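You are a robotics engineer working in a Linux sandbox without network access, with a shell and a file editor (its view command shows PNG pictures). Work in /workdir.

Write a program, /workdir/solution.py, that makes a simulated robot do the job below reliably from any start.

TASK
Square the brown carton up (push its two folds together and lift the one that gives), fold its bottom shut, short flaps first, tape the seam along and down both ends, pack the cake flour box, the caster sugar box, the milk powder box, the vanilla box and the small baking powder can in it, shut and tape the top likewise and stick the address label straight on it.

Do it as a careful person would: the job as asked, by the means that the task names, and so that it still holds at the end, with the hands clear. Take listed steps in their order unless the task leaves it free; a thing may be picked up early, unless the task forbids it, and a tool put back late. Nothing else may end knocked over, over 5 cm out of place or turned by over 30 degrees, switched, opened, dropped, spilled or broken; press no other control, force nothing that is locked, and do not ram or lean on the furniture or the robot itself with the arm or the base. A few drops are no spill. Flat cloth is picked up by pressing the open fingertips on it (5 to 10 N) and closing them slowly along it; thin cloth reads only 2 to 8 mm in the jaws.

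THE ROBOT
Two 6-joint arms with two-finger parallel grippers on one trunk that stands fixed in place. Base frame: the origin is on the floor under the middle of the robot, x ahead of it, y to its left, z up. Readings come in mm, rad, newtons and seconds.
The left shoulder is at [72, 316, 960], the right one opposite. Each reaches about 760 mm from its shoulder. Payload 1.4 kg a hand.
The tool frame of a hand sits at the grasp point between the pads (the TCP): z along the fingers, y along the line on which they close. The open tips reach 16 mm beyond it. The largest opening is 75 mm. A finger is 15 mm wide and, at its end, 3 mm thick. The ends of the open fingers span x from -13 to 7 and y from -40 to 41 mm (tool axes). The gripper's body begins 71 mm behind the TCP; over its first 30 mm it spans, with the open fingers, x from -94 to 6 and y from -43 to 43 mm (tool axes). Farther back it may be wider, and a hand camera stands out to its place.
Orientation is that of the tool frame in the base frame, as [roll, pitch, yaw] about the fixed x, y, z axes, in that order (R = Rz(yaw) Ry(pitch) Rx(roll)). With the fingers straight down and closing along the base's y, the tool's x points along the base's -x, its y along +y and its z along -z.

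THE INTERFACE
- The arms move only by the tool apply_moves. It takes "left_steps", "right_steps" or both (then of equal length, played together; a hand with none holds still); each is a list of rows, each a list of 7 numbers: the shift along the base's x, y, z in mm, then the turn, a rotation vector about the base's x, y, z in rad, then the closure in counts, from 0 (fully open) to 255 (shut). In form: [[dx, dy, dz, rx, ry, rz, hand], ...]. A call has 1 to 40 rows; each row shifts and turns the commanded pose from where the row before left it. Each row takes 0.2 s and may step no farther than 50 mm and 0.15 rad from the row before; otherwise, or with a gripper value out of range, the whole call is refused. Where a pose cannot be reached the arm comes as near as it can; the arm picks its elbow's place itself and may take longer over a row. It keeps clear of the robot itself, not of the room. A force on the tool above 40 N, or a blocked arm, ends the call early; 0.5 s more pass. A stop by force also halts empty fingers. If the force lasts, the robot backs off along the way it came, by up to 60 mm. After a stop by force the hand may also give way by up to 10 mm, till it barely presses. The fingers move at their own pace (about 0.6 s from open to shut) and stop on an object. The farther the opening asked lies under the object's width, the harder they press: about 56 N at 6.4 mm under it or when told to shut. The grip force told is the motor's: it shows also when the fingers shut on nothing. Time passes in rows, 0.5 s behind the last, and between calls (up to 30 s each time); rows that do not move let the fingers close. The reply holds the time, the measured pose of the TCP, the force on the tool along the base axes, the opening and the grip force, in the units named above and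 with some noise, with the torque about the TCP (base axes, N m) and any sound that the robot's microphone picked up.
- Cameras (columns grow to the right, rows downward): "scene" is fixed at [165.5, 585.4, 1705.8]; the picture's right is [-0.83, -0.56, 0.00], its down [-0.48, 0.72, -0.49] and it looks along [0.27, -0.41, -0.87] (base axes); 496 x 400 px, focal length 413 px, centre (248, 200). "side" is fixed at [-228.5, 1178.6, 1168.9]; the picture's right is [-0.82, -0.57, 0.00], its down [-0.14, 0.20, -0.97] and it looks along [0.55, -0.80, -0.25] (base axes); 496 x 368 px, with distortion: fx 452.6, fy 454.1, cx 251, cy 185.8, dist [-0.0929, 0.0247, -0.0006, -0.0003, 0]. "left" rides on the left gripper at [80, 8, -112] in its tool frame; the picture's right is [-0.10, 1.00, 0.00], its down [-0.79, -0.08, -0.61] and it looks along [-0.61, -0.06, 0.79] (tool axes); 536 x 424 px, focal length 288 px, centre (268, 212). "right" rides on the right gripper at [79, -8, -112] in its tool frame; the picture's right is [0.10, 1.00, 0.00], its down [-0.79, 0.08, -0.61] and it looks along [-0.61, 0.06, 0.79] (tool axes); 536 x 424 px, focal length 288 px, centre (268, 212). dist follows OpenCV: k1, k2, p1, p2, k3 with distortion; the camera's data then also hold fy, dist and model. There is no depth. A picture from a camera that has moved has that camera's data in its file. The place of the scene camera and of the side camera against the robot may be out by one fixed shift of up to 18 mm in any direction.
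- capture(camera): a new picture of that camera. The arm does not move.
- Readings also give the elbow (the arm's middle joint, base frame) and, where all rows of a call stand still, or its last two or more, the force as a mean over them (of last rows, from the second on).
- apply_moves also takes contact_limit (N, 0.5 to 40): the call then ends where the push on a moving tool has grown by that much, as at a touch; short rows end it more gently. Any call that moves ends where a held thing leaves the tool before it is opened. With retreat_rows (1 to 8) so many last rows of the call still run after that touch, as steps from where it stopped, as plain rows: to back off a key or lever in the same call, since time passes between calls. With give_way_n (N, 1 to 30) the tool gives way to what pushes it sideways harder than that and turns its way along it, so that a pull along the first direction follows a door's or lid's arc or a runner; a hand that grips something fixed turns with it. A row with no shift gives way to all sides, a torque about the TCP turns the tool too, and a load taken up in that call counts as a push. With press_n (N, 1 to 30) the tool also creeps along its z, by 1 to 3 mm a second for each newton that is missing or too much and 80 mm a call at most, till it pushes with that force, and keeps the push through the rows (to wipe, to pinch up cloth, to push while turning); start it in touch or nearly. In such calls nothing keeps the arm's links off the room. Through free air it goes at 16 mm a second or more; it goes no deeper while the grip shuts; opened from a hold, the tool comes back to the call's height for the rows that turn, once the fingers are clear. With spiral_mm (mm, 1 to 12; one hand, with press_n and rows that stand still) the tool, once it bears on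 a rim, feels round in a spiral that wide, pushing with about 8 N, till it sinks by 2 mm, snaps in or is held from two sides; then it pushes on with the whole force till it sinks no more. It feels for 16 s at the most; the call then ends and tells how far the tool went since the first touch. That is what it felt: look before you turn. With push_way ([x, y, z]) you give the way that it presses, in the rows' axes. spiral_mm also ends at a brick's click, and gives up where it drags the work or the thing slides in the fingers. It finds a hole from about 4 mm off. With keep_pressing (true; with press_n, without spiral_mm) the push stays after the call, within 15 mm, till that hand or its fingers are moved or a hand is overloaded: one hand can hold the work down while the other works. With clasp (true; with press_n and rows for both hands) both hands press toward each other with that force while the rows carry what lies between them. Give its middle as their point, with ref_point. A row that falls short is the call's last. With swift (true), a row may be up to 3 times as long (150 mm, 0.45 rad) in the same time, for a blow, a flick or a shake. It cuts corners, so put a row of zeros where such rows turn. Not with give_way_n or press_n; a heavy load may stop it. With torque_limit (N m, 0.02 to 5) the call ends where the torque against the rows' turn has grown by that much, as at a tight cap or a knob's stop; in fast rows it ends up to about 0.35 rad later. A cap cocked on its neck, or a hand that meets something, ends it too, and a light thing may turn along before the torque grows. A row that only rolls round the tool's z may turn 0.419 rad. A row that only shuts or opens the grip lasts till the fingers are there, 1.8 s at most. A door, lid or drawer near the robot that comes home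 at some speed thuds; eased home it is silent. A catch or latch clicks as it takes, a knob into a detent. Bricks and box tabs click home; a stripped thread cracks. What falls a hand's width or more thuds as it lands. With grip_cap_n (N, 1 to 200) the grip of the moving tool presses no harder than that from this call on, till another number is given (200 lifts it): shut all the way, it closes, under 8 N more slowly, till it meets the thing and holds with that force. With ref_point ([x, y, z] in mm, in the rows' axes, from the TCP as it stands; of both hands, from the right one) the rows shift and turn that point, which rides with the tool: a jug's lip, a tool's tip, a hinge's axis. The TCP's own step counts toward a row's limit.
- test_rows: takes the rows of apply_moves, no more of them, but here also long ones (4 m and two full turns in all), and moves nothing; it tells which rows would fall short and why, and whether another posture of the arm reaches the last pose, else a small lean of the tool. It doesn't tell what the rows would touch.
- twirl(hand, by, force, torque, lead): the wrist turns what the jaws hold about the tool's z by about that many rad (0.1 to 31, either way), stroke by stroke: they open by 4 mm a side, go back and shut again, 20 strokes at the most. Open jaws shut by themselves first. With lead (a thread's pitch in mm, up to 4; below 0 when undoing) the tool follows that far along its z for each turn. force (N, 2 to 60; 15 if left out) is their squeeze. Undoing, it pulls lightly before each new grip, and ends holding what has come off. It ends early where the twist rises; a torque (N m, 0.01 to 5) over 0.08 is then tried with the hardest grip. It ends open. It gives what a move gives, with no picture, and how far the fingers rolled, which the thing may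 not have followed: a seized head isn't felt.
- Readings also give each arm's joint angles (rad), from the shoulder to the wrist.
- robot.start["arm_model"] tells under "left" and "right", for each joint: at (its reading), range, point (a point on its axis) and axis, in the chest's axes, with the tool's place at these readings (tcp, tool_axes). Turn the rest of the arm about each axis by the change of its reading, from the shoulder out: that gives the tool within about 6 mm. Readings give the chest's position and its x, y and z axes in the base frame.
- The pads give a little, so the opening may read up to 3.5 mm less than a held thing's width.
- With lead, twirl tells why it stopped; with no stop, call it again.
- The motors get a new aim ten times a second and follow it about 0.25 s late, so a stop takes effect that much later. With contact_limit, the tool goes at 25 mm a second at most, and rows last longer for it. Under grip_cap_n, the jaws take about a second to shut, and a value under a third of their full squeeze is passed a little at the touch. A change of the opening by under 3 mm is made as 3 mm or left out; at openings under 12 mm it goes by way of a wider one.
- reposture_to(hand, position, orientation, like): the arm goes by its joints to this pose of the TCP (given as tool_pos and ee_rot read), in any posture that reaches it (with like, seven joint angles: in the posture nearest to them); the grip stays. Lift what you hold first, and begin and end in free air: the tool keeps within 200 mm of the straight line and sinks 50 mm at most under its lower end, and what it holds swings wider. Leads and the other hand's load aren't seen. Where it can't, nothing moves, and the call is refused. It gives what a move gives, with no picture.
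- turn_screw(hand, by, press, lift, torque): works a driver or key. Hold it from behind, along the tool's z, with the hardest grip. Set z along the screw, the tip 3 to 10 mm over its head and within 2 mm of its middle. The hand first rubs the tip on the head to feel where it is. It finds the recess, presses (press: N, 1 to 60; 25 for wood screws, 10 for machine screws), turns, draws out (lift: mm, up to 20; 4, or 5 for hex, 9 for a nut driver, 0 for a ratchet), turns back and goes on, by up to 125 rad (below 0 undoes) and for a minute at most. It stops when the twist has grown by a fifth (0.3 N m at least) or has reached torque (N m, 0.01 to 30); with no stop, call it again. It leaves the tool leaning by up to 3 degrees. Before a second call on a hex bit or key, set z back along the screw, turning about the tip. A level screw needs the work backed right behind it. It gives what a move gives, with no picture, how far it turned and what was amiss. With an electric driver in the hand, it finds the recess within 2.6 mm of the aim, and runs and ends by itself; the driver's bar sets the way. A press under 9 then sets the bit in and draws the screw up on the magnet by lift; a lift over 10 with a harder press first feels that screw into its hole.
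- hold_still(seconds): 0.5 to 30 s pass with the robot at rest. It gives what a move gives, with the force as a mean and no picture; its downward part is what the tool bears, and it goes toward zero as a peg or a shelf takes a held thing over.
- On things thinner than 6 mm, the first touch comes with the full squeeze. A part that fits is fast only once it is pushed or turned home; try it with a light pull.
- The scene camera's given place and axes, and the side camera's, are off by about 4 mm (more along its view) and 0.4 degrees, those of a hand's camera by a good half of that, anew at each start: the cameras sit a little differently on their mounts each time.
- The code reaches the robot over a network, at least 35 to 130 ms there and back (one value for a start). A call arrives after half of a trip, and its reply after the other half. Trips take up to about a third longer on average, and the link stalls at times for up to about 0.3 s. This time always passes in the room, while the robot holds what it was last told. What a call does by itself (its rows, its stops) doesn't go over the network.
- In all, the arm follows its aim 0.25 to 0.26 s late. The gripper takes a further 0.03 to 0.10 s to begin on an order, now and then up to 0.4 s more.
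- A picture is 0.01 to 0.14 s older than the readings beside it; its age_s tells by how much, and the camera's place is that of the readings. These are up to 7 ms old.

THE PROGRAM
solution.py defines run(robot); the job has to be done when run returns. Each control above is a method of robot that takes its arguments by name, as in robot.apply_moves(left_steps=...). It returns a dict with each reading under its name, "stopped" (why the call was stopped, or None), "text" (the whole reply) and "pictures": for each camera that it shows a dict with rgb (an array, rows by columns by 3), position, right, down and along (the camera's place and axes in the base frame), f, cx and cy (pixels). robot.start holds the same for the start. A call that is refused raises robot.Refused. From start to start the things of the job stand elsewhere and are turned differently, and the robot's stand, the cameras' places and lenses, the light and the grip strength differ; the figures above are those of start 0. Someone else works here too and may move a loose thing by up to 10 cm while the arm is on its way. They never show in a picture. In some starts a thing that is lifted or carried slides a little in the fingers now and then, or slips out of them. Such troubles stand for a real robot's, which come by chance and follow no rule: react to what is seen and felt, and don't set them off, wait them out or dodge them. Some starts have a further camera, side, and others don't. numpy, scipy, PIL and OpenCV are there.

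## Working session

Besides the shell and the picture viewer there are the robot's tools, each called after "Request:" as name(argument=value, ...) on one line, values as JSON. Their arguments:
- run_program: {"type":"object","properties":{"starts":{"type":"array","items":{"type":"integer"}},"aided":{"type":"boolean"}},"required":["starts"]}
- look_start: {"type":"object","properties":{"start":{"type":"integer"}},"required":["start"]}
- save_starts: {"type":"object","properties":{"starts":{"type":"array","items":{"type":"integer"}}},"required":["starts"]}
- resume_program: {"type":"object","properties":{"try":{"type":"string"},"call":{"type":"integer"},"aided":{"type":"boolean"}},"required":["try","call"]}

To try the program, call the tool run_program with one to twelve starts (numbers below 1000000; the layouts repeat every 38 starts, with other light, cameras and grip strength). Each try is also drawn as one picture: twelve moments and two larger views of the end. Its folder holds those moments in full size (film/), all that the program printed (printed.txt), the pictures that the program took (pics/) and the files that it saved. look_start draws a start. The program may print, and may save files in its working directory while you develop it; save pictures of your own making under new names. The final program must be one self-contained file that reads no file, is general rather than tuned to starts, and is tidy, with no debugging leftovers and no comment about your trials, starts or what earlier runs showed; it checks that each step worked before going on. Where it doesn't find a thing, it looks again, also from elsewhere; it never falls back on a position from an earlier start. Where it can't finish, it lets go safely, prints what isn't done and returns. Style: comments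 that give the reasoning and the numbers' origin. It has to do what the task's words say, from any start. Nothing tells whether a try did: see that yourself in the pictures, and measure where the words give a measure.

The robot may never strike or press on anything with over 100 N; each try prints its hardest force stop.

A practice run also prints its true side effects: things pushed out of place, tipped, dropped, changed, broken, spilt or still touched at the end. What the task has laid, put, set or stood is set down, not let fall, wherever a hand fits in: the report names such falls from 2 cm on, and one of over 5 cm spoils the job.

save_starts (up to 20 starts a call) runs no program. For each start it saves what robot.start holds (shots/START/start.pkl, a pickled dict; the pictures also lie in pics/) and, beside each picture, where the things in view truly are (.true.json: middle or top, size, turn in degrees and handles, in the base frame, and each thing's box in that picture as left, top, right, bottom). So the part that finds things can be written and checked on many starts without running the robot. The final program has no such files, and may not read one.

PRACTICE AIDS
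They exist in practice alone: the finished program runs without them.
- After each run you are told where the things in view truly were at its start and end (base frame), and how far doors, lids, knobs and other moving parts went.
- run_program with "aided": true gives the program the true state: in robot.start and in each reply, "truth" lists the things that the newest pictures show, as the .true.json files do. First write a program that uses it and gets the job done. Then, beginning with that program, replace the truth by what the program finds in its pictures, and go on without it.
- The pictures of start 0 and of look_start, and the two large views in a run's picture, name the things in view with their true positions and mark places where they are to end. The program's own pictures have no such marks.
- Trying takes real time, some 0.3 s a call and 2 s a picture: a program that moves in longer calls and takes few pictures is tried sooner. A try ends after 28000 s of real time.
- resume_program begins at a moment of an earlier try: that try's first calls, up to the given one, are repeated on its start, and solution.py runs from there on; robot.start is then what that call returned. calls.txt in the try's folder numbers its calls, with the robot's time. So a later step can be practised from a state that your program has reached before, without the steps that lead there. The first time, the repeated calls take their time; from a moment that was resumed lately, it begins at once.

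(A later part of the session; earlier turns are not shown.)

```bash
cd /workdir && cat src/c_calib.py src/c_sight.py
```

```text
# ----------------------------------------------------------------------------------------------
# Calibration: the joints' offsets, from how the same spots appear in pictures from many postures.
# ----------------------------------------------------------------------------------------------
def feature_tracks(views):
    """Spots seen in two or more pictures, as lists of (picture number, pixel)."""
    sift, matcher, found = cv2.SIFT_create(1200, contrastThreshold=0.015), cv2.BFMatcher(), []
    for view in views:
        keys, marks = sift.detectAndCompute(cv2.cvtColor(view.rgb, cv2.COLOR_RGB2GRAY), view.free.astype(np.uint8))
        # OpenCV's SIFT reports places a quarter pixel too far right and down.
        found.append((np.array([k.pt for k in keys]).reshape(-1, 2) - 0.25, marks))
    parent = {}

    def root(item):
        while parent.setdefault(item, item) != item:
            item = parent[item]
        return item

    for i, a in enumerate(views):
        for j, b in enumerate(views[:i]):
            if min(len(found[i][0]), len(found[j][0])) < 12:
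                continue
            pairs = np.array([(m.queryIdx, m.trainIdx) for m, second in matcher.knnMatch(found[i][1], found[j][1], k=2)
                              if m.distance < 0.75 * second.distance]).reshape(-1, 2)
            if len(pairs) < 10:
                continue
            flat_a, flat_b = (found[i][0][pairs[:, 0]] - a.centre) / a.f, (found[j][0][pairs[:, 1]] - b.centre) / b.f
            agree = cv2.findEssentialMat(flat_a, flat_b, np.eye(3), cv2.RANSAC, 0.99, 1 / a.f)[1]
            if agree is not None and agree.sum() >= 9:
                for m, n in pairs[agree.ravel() > 0]:
                    parent[root((i, m))] = root((j, n))
    groups = {}
    for item in list(parent):
        groups.setdefault(root(item), []).append(item)
    return [[(i, found[i][0][k]) for i, k in group] for group in groups.values()
            if len({i for i, _ in group}) == len(group)]


def meeting_point(origins, directions):
    """The point nearest to several rays, and how well they fix it (0: parallel)."""
    d = directions / np.linalg.norm(directions, axis=1, keepdims=True)
    across = np.eye(3) - d[:, :, None] * d[:, None, :]
    total = across.sum(0)
    return np.linalg.solve(total + 1e-9 * np.eye(3), np.einsum("nij,nj->i", across, origins)), np.linalg.eigvalsh(total)[0]


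def pixel_slopes(view, points):
    """How pixels move with their points (n, 2, 3) and with a shift and turn of the camera (n, 2, 6)."""
    lever = points - view.p
    local = lever @ view.R
    slope = np.zeros((len(points), 2, 3))
    slope[:, 0, 0] = slope[:, 1, 1] = 1
    slope[:, :, 2] = -local[:, :2] / local[:, 2:]
    slope = (view.f / local[:, 2])[:, None, None] * slope @ view.R.T
    return slope, np.concatenate([-slope, np.cross(slope, lever[:, None, :])], 2)


def camera_slopes(view):
    """How a hand camera shifts and turns with each joint (6, 6), and with its mount (6, 6)."""
    _, R, points, axes = chain(view.hand, view.q)
    return np.hstack([np.cross(axes, view.p - points), axes]).T, np.kron(np.eye(2), R)


# Spread of the unknowns before any picture: joint offsets and play (measured over many postures), the
# gears' give, and the mount (the stated 2 mm and 0.25 degrees).
OFFSET_SPREAD = np.radians([0.6, 0.6, 0.6, 2.5, 2.5, 2.5])
PLAY_SPREAD = np.radians([0.18, 0.1, 0.1, 0.2, 0.2, 0.2])
ARM_SPREAD = np.r_[OFFSET_SPREAD, 0.5 * GEAR_GIVE, [1.5] * 3, np.radians([0.2] * 3)]


class Calibration:
    """Bundle adjustment over both arms' unknowns (18 each) and each picture's joint play (6)."""

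    def __init__(self, arms, views):
        self.arms, self.views = arms, views
        self.values = np.zeros(36 + 6 * len(views))
        self.spread = np.r_[ARM_SPREAD, ARM_SPREAD, np.tile(PLAY_SPREAD, len(views))]
        self.apply()
        points, sightings = [], []
        for track in feature_tracks(views):
            origins = np.array([views[i].p for i, _ in track])
            point, firmness = meeting_point(origins, np.array([views[i].rays(pixel) for i, pixel in track]))
            # Keep what lies on or over the table, seen from two sides, and off by no more than 9 degrees.
            miss = max(np.linalg.norm(views[i].project(point) - pixel) for i, pixel in track)
            if firmness > 0.01 and miss < 45 and 150 < point[0] < 1100 and abs(point[1]) < 800 and 660 < point[2] < 1200:
                sightings += [(i, len(points), *pixel) for i, pixel in track]
                points.append(point)
        self.points, sightings = np.array(points).reshape(-1, 3), np.array(sightings).reshape(-1, 4)
        self.seen_in, self.seen, self.pixels = sightings[:, 0].astype(int), sightings[:, 1].astype(int), sightings[:, 2:]
        self.miss = np.zeros(len(sightings))

    def apply(self):
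        for k, hand in enumerate(SIDE):
            arm, own = self.arms[hand], self.values[18 * k:18 * k + 18]
            arm.offset, arm.give, arm.mount = own[:6].copy(), GEAR_GIVE + own[6:12], own[12:].copy()
        for i, view in enumerate(self.views):
            place(view, self.arms[view.hand], self.values[36 + 6 * i:42 + 6 * i])

    def camera_by_values(self, i):
        view, slopes = self.views[i], np.zeros((6, len(self.values)))
        by_joint, by_mount = camera_slopes(view)
        first = 18 * list(SIDE).index(view.hand)
        slopes[:, first:first + 18] = np.hstack([by_joint, by_joint * view.torque, by_mount])
        slopes[:, 36 + 6 * i:42 + 6 * i] = by_joint
        return slopes

    def step(self, tolerance, more=(0, 0)):
        """One Gauss-Newton step; sightings off by over tolerance pixels count less and less.

        more: a further normal matrix and gradient over the cameras' shifts and turns, which are returned.
        """
        n, m = len(self.views), len(self.points)
        cameras, gradient = np.zeros((6 * n, 6 * n)), np.zeros(6 * n)
        mixed, own, own_gradient = np.zeros((6 * n, m, 3)), np.tile(1e-5 * np.eye(3), (m, 1, 1)), np.zeros((m, 3))
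        for i, view in enumerate(self.views):
            mine, block = self.seen_in == i, slice(6 * i, 6 * i + 6)
            which = self.seen[mine]
            error = view.project(self.points[which]) - self.pixels[mine]
            self.miss[mine] = np.linalg.norm(error, axis=1)
            # A feature's place is good to about 0.4 pixels.
            weight = 1 / (0.4 * np.sqrt(1 + (self.miss[mine] / tolerance) ** 2))
            by_point, by_camera = (s * weight[:, None, None] for s in pixel_slopes(view, self.points[which]))
            error = error * weight[:, None]
            cameras[block, block] = np.einsum("nki,nkj->ij", by_camera, by_camera)
            gradient[block] = np.einsum("nki,nk->i", by_camera, error)
            mixed[block, which] = np.einsum("nki,nkj->inj", by_camera, by_point)
            own[which] += np.einsum("nki,nkj->nij", by_point, by_point)
            own_gradient[which] += np.einsum("nki,nk->ni", by_point, error)
        inverse = np.linalg.inv(own)
        reduced = np.einsum("cmi,mij->cmj", mixed, inverse).reshape(6 * n, -1)
        cameras -= reduced @ mixed.reshape(6 * n, -1).T
        gradient -= reduced @ own_gradient.ravel()
        cameras, gradient = cameras + more[0], gradient + more[1]
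        slopes = np.vstack([self.camera_by_values(i) for i in range(n)]) * self.spread
        normal = slopes.T @ cameras @ slopes + np.eye(len(self.values))
        change = -np.linalg.solve(normal, slopes.T @ gradient + self.values / self.spread)
        self.values += change * self.spread
        self.points -= np.einsum("mij,mj->mi", inverse, own_gradient + np.einsum("cmi,c->mi", mixed, slopes @ change))
        self.apply()
        return slopes @ change

    def solve(self):
        for k in range(22):
            self.step(max(0.6, 20 * 0.8 ** k))

    def refine(self, things, heights):
        """Go on with the edges of some things as well: their known sizes and heights (to 0.5 mm) fix scale and level."""
        free = vec(1, 1, 1, 0, 0, 1) > 0
        for reach in (2, 2, 2, 1.5, 1.2, 1.2):
            more, equations = [0, 0], {}
            for name, height in heights.items():
                matrix, gradient = edge_equations(things[name], free, self.views, bulk_of(things, name), reach)
                gradient[2] += 4 * (things[name].p[2] - height)
                own, mixed = np.linalg.inv(matrix[:4, :4] + np.diag((0.01, 0.01, 4, 0.01))), matrix[:4, 4:]
                more = [more[0] + matrix[4:, 4:] - mixed.T @ own @ mixed, more[1] + gradient[4:] - mixed.T @ own @ gradient[:4]]
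                equations[name] = own, mixed, gradient[:4]
            change = self.step(0.6, more)
            for name, (own, mixed, gradient) in equations.items():
                things[name] = things[name].changed(np.eye(6)[free].T @ -own @ (gradient + mixed @ change))


def pointing(tilt, toward=0.0, roll=0.0):
    """Tool axes with the fingers raised by tilt degrees from straight down, toward that azimuth."""
    return rot(Z, toward) @ rot(Y, -tilt) @ frame(-Z, x=-X) @ rot(Z, roll)


# Postures of the left arm for the survey (the right one mirrors them): place, tilt, azimuth, roll.
# They keep 200 mm over the table, short of the leaflet, and turn every wrist joint both ways.
SURVEY = [((235, 420, 1070), 17, 5, 0), ((350, 400, 1000), 8, 0, -40), ((340, 400, 1020), 45, -55, -25),
          ((330, 230, 1000), 55, -20, 45), ((290, 150, 1080), 20, -20, 0), ((370, 190, 1000), 22, -10, 65),
          ((380, 220, 980), 40, 25, -60), ((260, 520, 1050), 12, 10, 30), ((330, 380, 1060), 25, 40, 10)]


def survey_pose(hand, place, tilt, toward, roll):
    s = SIDE[hand]
    return vec(*place) * [1, s, 1], pointing(tilt, s * toward, s * roll)


def survey(robot):
    """Look over the table from all survey postures and calibrate the arms from the pictures."""
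    views = []
    for arm in robot.arm.values():
        arm.grip = SHUT    # shut fingers hide less of the picture
    for posture in SURVEY:
        robot.swing({hand: survey_pose(hand, *posture) for hand in SIDE}, speed=160, wait=2)
        views += [robot.look(hand) for hand in SIDE]
    calibration = Calibration(robot.arm, views)
    calibration.solve()
    for arm in robot.arm.values():
        arm.aim = arm.pose()
    return calibration
# ----------------------------------------------------------------------------------------------
# Seeing: a thing of known shape is laid over the pictures so that its edges fall on theirs.
# ----------------------------------------------------------------------------------------------
# The twelve edges of a unit cube: their ends, and the normals of the two faces that meet there.
CUBE_FACES = np.array([[a * u, b * v] for u, v in ((Y, Z), (Z, X), (X, Y)) for a, b in product((-1, 1), repeat=2)])
CUBE_ENDS = np.array([[(u + v + s * cross(u, v)) / 2 for s in (-1, 1)] for u, v in CUBE_FACES])


def box_edges(boxes):
    return (np.vstack([box.p + (CUBE_ENDS * box.size) @ box.R.T for box in boxes] + [np.zeros((0, 2, 3))]),
            np.vstack([CUBE_FACES @ box.R.T for box in boxes] + [np.zeros((0, 2, 3))]))


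def ring_edges(middle, radius, facing):
    """A level circle as edges of some 6 mm; facing is 1 for a top's rim and -1 for a foot's."""
    count = int(radius)
    angles = np.linspace(0, 2 * np.pi, count + 1)
    out = np.column_stack([np.cos(angles), np.sin(angles), 0 * angles])
    rim = middle + radius / np.cos(np.pi / count) * out
    return np.stack([rim[:-1], rim[1:]], 1), np.stack([(out[:-1] + out[1:]) / 2, np.tile(facing * Z, (count, 1))], 1)


class Thing:
    """A rigid thing. In its own axes: boxes and rings that show as edges, and boxes for its bulk.

    A coloured one has paint: its hue (degrees), its least saturation, and points that show them.
    """

    paint = None
    spread = (10, 10, 3, 0, 0, 6)    # how far a first guess of its figures (see changed) may be off

    def __init__(self, p, parts=(), rings=(), bulk=None, paint=None):
        self.p, self.R, self.parts, self.bulk, self.paint = vec(*p), np.eye(3), parts, bulk or parts, paint
        self.own_edges = [np.vstack(rows) for rows in zip(box_edges(parts), *(ring_edges(*ring) for ring in rings))]

    def at(self, p, R):
        other = copy(self)
        other.p, other.R = p, R
        return other

    def changed(self, by):
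        """Shifted by the first three figures (mm) and turned by the next three (degrees)."""
        return self.at(self.p + by[:3], turned(np.radians(by[3:6])) @ self.R)

    def placed(self, boxes):
        return [Box(self.p + self.R @ box.p, self.R @ box.R, box.size) for box in boxes]

    def boxes(self):
        return self.placed(self.bulk)

    def solids(self):
        return self.placed(self.parts)

    def edges(self):
        return self.p + self.own_edges[0] @ self.R.T, self.own_edges[1] @ self.R.T

    def matched(self, views, others):
        return fitted(self, self.spread, views, others)


def crossed(starts, ends, boxes):
    """Which of the straight lines from starts to ends touch one of the boxes."""
    if not boxes:
        return np.zeros(len(starts), bool)
    axes, half = np.array([box.R for box in boxes]), np.array([box.size for box in boxes])[:, None] / 2
    start, way = (starts - np.array([box.p for box in boxes])[:, None]) @ axes, (ends - starts) @ axes + 1e-9
    low, high = (-half - start) / way, (half - start) / way
    enter, leave = np.minimum(low, high).max(2), np.maximum(low, high).min(2)
    return ((enter < leave) & (leave > 0) & (enter < 1)).any(0)


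class Spots:
    """Points along a thing's edges, step mm apart, but for edges that lie flush with another face."""

    def __init__(self, thing, step=8.0, only=None):
        ends, faces = thing.edges()
        counts = np.round(np.linalg.norm(ends[:, 1] - ends[:, 0], axis=1) / step + 0.05).astype(int)
        counts = np.maximum(counts, np.linalg.norm(ends[:, 1] - ends[:, 0], axis=1) > 5)
        if only is not None:
            counts *= np.isin(np.arange(len(counts)), only)
        edge = np.repeat(np.arange(len(counts)), counts)
        share = (np.arange(len(edge)) - (np.cumsum(counts) - counts)[edge] + 0.5) / counts[edge]
        points, self.solids = ends[edge, 0] + share[:, None] * (ends[edge, 1] - ends[edge, 0]), thing.solids()
        beyond = [points + 1.2 * faces[edge, k] - 0.6 * faces[edge, 1 - k] for k in (0, 1)]
        kept = ~(crossed(beyond[0], beyond[0], self.solids) | crossed(beyond[1], beyond[1], self.solids))
        self.edge, self.share, self.points, self.faces = edge[kept], share[kept, None], points[kept], faces[edge[kept]]
        self.along = ends[self.edge, 1] - ends[self.edge, 0]
        self.along /= np.linalg.norm(self.along, axis=1, keepdims=True)

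    def on(self, thing):
        """The same points, on the thing as changed."""
        ends = thing.edges()[0][self.edge]
        return ends[:, 0] + self.share * (ends[:, 1] - ends[:, 0])

    def unhidden(self, view, others):
        facing = np.einsum("nki,ni->nk", self.faces, view.p - self.points).max(1) > 0
        return facing & ~crossed(self.points + 0.4 * self.faces.sum(1), view.p, self.solids + others)

    def seen(self, view, others):
        """The numbers of the points that a picture shows, their pixels, and the edges' normals there."""
        pixels = view.project(self.points)
        which = np.flatnonzero(view.shows(pixels) & self.unhidden(view, others))
        along = view.project(self.points[which] + self.along[which]) - pixels[which]
        return which, pixels[which], along[:, ::-1] * [-1, 1] / (np.linalg.norm(along, axis=1, keepdims=True) + 1e-9)


def edge_strength(gradients, normals):
    """How clear an edge with these normals is (0 to 1); the table's grain makes about 0.02 a pixel."""
    x, y = normals[..., :1], normals[..., 1:]
    across, along = gradients[..., :3] * x + gradients[..., 3:] * y, gradients[..., 3:] * x - gradients[..., :3] * y
    steep = np.maximum(np.linalg.norm(across, axis=-1) - 1.5 * np.linalg.norm(along, axis=-1), 0)
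    return steep / (steep + 0.035)


def nearest_edges(view, pixels, normals, reach):
    """For each pixel, how far along its normal the likeliest edge within about reach lies, and its strength."""
    offsets = np.arange(-np.ceil(2 * reach) - 1, np.ceil(2 * reach) + 1.1, 0.5 if reach < 2 else 1)
    lines, along = pixels[:, None] + offsets[:, None] * normals[:, None], normals[:, None, ::-1] * [-1, 1]
    strength = edge_strength(sum(view.gradients_at(lines + k * along) for k in (-2, 0, 2)) / 3, normals[:, None])
    before, here, after = strength[:, :-2], strength[:, 1:-1], strength[:, 2:]
    peaks = here * (here >= before) * (here > after)
    best = np.arange(len(pixels)), (peaks * np.exp(-0.5 * (offsets[1:-1] / reach) ** 2)).argmax(1)
    between_steps = (after - before)[best] / np.maximum(2 * (2 * here - before - after)[best], 1e-6)
    return offsets[1:-1][best[1]] + np.clip(between_steps, -0.5, 0.5) * (offsets[1] - offsets[0]), peaks[best]


def support(thing, views, others, only=None, reach=1.2):
    """The summed strength of the pictures' edges that lie on the thing's, and the number of points seen."""
    spots, total, count = Spots(thing, only=only), 0.0, 0
    for view in views:
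        _, pixels, normals = spots.seen(view, others)
        if len(pixels):
            offset, strength = nearest_edges(view, pixels, normals, reach)
            total, count = total + strength @ np.exp(-0.5 * (offset / reach) ** 2), count + len(pixels)
    return total, count


def edge_equations(thing, free, views, others, reach):
    """Normal matrix and gradient of the edges' misfit, over the thing's free figures and the cameras' poses."""
    spots, count = Spots(thing), int(free.sum())
    slopes = np.stack([spots.on(thing.changed(0.1 * one)) - spots.points for one in np.eye(len(free))[free]], 2) / 0.1
    matrix, gradient = np.zeros((count + 6 * len(views),) * 2), np.zeros(count + 6 * len(views))
    for i, view in enumerate(views):
        which, pixels, normals = spots.seen(view, others)
        if len(which):
            offset, strength = nearest_edges(view, pixels, normals, reach)
            by_point, by_camera = (np.einsum("nk,nki->ni", normals, s) for s in pixel_slopes(view, spots.points[which]))
            rows = np.hstack([np.einsum("ni,nij->nj", by_point, slopes[which]), by_camera])
            weight = strength / (1 + (offset / reach) ** 2) / reach ** 2
            mine = np.r_[:count, count + 6 * i:count + 6 * i + 6]
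            matrix[np.ix_(mine, mine)] += rows.T * weight @ rows
            gradient[mine] -= rows.T @ (weight * offset)
    return matrix, gradient


def fitted(thing, spread, views, others, reaches=(4, 3, 3, 2, 2, 1.5, 1.2, 1, 1)):
    """The thing moved onto the edges, and the pictures' poses with the play that this shows.

    spread tells by how much each of the thing's figures may be off.
    """
    spread = np.asarray(spread, float)
    free, views = spread > 0, [copy(view) for view in views]
    stiffness = block_diag(np.diag(spread[free] ** -2), *(np.linalg.inv(view.doubt) for view in views))
    moved, count = np.zeros(len(stiffness)), int(free.sum())
    for reach in reaches:
        matrix, gradient = edge_equations(thing, free, views, others, reach)
        step = -np.linalg.solve(matrix + stiffness, gradient + stiffness @ moved)
        moved += step
        thing = thing.changed(np.eye(len(free))[free].T @ step[:count])
        for view, own in zip(views, step[count:].reshape(-1, 6)):
            view.p, view.R = view.p + own[:3], turned(own[3:]) @ view.R
    return thing, views


def paint_shown(thing, view, shifts=np.zeros((1, 3))):
    """For each shift, how far the picture has the thing's colour where it would then be (0 to 1)."""
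    if thing.paint is None:
        return np.zeros(len(shifts))
    hue, saturation, points = thing.paint
    return view.coloured(view.project(thing.p + points @ thing.R.T + shifts[:, None]), hue, saturation).mean(1)


def likeliest(thing, views, shifts, turns, count):
    """The best few of all places that a thing takes by these shifts and turns (degrees) about the upright."""
    scores = np.zeros((len(turns), len(shifts)))
    for k, turn in enumerate(turns):
        turned_thing = thing.changed(vec(0, 0, 0, 0, 0, turn))
        spots = Spots(turned_thing, 14.0)
        for view in views:
            which = spots.unhidden(view, [])
            points = spots.points[which] + shifts[:, None]
            middle = spots.points[which] + shifts.mean(0)
            along = view.project(middle + spots.along[which]) - view.project(middle)
            scores[k] += view.near_edges(view.project(points), np.arctan2(along[:, 1], along[:, 0])).sum(1)
            scores[k] += 0.6 * len(middle) * paint_shown(turned_thing, view, shifts)
    found = []
    for _ in range(count):
        k, j = np.unravel_index(scores.argmax(), scores.shape)
        found.append(thing.changed(np.r_[shifts[j], 0, 0, turns[k]]))
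        scores[np.ix_(np.abs(turns - turns[k]) < 7, np.linalg.norm(shifts - shifts[j], axis=1) < 14)] = -np.inf
    return found


def grid(ahead, across, step):
    """Level shifts of up to so many mm ahead or back, and to either side."""
    return np.array(list(product(*(step * np.arange(-int(far / step), int(far / step) + 1) for far in (ahead, across)), [0.0])))


def merit(thing, views, others):
    """How well the pictures bear a thing out. Chance gives up to 0.4 or so; little in view counts as little."""
    total, seen = np.transpose([support(thing, [view], others) for view in views])
    colour = seen @ [paint_shown(thing, view)[0] for view in views]
    return (total.sum() if thing.paint is None else 0.6 * total.sum() + 0.7 * colour) / (seen.sum() + 15)


def found(thing, views, others, shifts, turns, count=3):
    """The best fit from among the likeliest places, and its merit."""
    fits = [guess.matched(views, others) for guess in likeliest(thing, views, shifts, np.asarray(turns, float), count)]
    return max(((guess, merit(guess, corrected, others)) for guess, corrected in fits), key=lambda fit: fit[1])
```

```bash
cd /workdir && for s in 10 17; do echo == $s; cat runs/069_start$s/log.txt | cut -c1-150; grep "open_folds" runs/069_start$s/moves.txt | grep -v ":2[01]" | cut -c1-220; done
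```

```text
== 10
frame [-0.1  2.8  0.6] can(-1,1) gun(-2,0) flour(0,-1) sugar(-0,-0) powder(0,0) vanilla(1,0) label(2,-1) carton(0,-0)
edge 336.6763992893268 views 20 carton (503,-64,746) az92 sk2 0,0,0,0
-- finding the things cpu 34s == ck1 call 34 t79
#49 release_gun:4 gun (594,-354,779) az-64 m0.92/1v 0s d(2,-3,2) yaw0.9 tilt0
-- readying the tape gun cpu 0s == ck2 call 50 t106
#62 find_lying:1 carton (483,-48,749) az98 sk2 0,0,0,0 m0.58/2v 1s d(1,-3,2) r(-0,0,0.4) sk0 0,0,0,0
While trying to square the carton up: the fingers are not on the folds.
#84 find_lying:1 carton (478,-36,749) az97 sk2 0,0,0,0 m0.58/2v 1s d(1,-4,3) r(-0,0,0.4) sk0 -0,-0,-0,0
While trying to square the carton up: the fingers are not on the folds.
#105 find_lying:1 carton (480,-17,747) az96 sk2 0,0,0,0 m0.57/2v 1s d(1,0,1) r(-0,-0,0.3) sk0 -0,-0,-0,0
#117 find_lying:1 carton (497,-48,748) az74 sk2 0,0,0,0 m0.58/2v 1s d(0,-1,1) r(-0,0,0.4) sk0 -0,-0,-0,0
While trying to square the carton up: the fingers are not on the folds.
#139 find_lying:1 carton (507,-32,748) az73 sk2 0,0,0,0 m0.57/2v 1s d(1,-2,2) r(-0,0,0.3) sk0 -0,-0,-0,0
FAILED squaring the carton up Trouble('could not square the carton up') ['erect_carton:2379', 'attempt:1437']
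71 open_folds:24  l[421 137 743] e[ 3 -2  1] r[0 0 0] F[-1  1  2] w0.0 r[ 478 -252  751] e[ 4 -2  5] r[ 0 -1  0] F[-1  0  3] w7.9
72 open_folds:26  r[ 475 -252  750] e[ 1 -2 -2] r[0 0 0] F[ 1  0 -2] w7.9
75 open_folds:30  r[ 467 -222  752] e[-2  0 -1] r[0 1 0] F[ 3 -1 -3] w7.9
76 open_folds:35  l[425 132 744] e[ 2 -4  3] r[ 0  0 -1] F[-4  6  3] w0.0 r[ 465 -220  749] e[-3  2  2] r[0 0 0] F[ 1 -5  2] w8.2
92 open_folds:24  l[417 151 743] e[ 1 -1  0] r[ 0 -1  0] F[-2  2  2] w0.0 r[ 464 -238  747] e[-2  0  0] r[1 0 0] F[0 0 1] w7.9
93 open_folds:26  r[ 462 -237  747] e[-4  1 -2] r[1 1 0] F[ 2  1 -2] w7.9
96 open_folds:30  r[ 462 -212  745] e[ 0 -3 -4] r[0 0 0] F[ 3 -1 -3] w7.9
97 open_folds:35  l[427 148 746] e[ 9 -3  5] r[ 0 -2  0] F[-2  5  4] w0.0 r[ 464 -213  745] e[ 1 -1  1] r[-1  0  0] F[ 0 -2  1] w7.8
126 open_folds:24  l[511 150 741] e[-2  1  0] r[0 1 0] F[-2  0  3] w0.0 r[ 401 -227  744] e[-5  2 -1] r[0 1 1] F[-3 -2  5] w7.9
127 open_folds:26  r[ 401 -227  744] e[-5  2 -2] r[0 1 1] F[-2  0  1] w7.9
130 open_folds:30  r[ 417 -203  746] e[ 2 -5  0] r[-1  0 -1] F[-3 -2  4] w7.9
131 open_folds:35  l[512 148 741] e[ 0 -2  3] r[0 0 0] F[2 3 3] w0.0 r[ 421 -203  745] e[4 0 4] r[ 0 -1  0] F[-4 -3  4] w7.8
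== 17
frame [-0.2  1.5 -1.6] can(-2,-0) gun(-2,-1) flour(0,0) sugar(0,-0) powder(1,1) vanilla(0,2) label(1,-0) carton(-0,-1)
edge 286.17763957135287 views 20 carton (502,38,746) az87 sk2 0,0,0,0
-- finding the things cpu 30s == ck1 call 34 t79
#49 release_gun:4 gun (549,-268,778) az-62 m0.89/1v 0s d(2,-1,1) yaw0.9 tilt0
-- readying the tape gun cpu 0s == ck2 call 50 t105
#62 find_lying:1 carton (455,51,744) az95 sk2 0,0,0,0 m0.56/2v 1s d(1,2,-3) r(-0,0,0.5) sk0 0,0,0,0
   low open_folds:2 (-38,) -3
While trying to square the carton up: the fingers are not on the folds.
#84 find_lying:1 carton (454,62,744) az94 sk2 0,0,0,0 m0.55/2v 1s d(0,3,-2) r(-0,0,0.4) sk0 0,0,0,0
#96 find_lying:1 carton (422,58,747) az91 sk2 0,0,0,0 m0.52/2v 1s d(-0,0,0) r(-0,0,-0.4) sk0 0,0,0,0
   low open_folds:2 (-38,) 0
While trying to square the carton up: the fingers are not on the folds.
#118 find_lying:1 carton (423,71,744) az91 sk2 0,0,0,0 m0.58/2v 1s d(-0,2,-2) r(-0,0,0.2) sk0 0,-0,-0,-0
#130 find_lying:1 carton (405,73,744) az91 sk2 0,0,0,0 m0.58/2v 1s d(0,3,-3) r(-0,0,0.2) sk0 0,-0,-0,-0
   low open_folds:2 (-38,) -1
While trying to square the carton up: the fingers are not on the folds.
#151 find_lying:1 carton (408,84,745) az92 sk2 0,0,0,0 m0.58/2v 1s d(-0,2,-1) r(-0,-0,0.4) sk0 0,0,-0,-0
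FAILED squaring the carton up Trouble('could not square the carton up') ['erect_carton:2379', 'attempt:1437']
71 open_folds:24  l[396 240 738] e[-4 -1  1] r[0 1 0] F[-5  2  8] w0.0 r[ 445 -148  752] e[11  2 11] r[ 1 -3  0] F[-2 -1  5] w7.8
72 open_folds:26  r[ 436 -149  753] e[ 1  1 -1] r[1 0 0] F[ 2  1 -2] w8.0
75 open_folds:30  r[ 429 -122  752] e[-3 -2 -2] r[ 0  1 -1] F[ 0 -2  1] w8.0
76 open_folds:35  l[396 237 738] e[ 0 -3  3] r[ 0  0 -1] F[-1  3  4] w0.0 r[ 426 -117  754] e[-3  5  5] r[1 1 1] F[ 0 -1  2] w8.0
105 open_folds:24  l[379 250 741] e[-1 -2  1] r[0 0 0] F[-2  1  4] w0.0 r[ 388 -140  746] e[0 1 2] r[0 0 0] F[-4 -1  4] w8.0
106 open_folds:26  r[ 388 -140  747] e[ 0  2 -1] r[0 0 0] F[ 0 -1 -3] w8.0
109 open_folds:30  r[ 392 -113  751] e[ 3 -1  3] r[ 0  0 -1] F[-2 -2  2] w8.0
110 open_folds:35  l[379 247 740] e[ 0 -3  2] r[-1  0  0] F[0 5 4] w0.0 r[ 397 -108  753] e[ 6  5 10] r[ 1 -1  0] F[-3 -4  4] w8.2
138 open_folds:24  l[358 264 739] e[-4 -2  1] r[-1  1  0] F[-4  2  9] w0.0 r[ 368 -127  745] e[-4  0  4] r[1 1 0] F[-8 -5 12] w8.0
139 open_folds:26  r[ 368 -127  746] e[-4  0 -1] r[1 1 0] F[0 0 0] w8.0
142 open_folds:30  r[379 -95 753] e[8 3 6] r[ 0 -2  0] F[-1 -2  3] w8.0
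143 open_folds:35  l[358 263 739] e[ 0 -1  3] r[-1  0  0] F[0 3 5] w0.0 r[387 -91 749] e[8 4 7] r[ 0 -2 -1] F[-3 -4  3] w8.4
```

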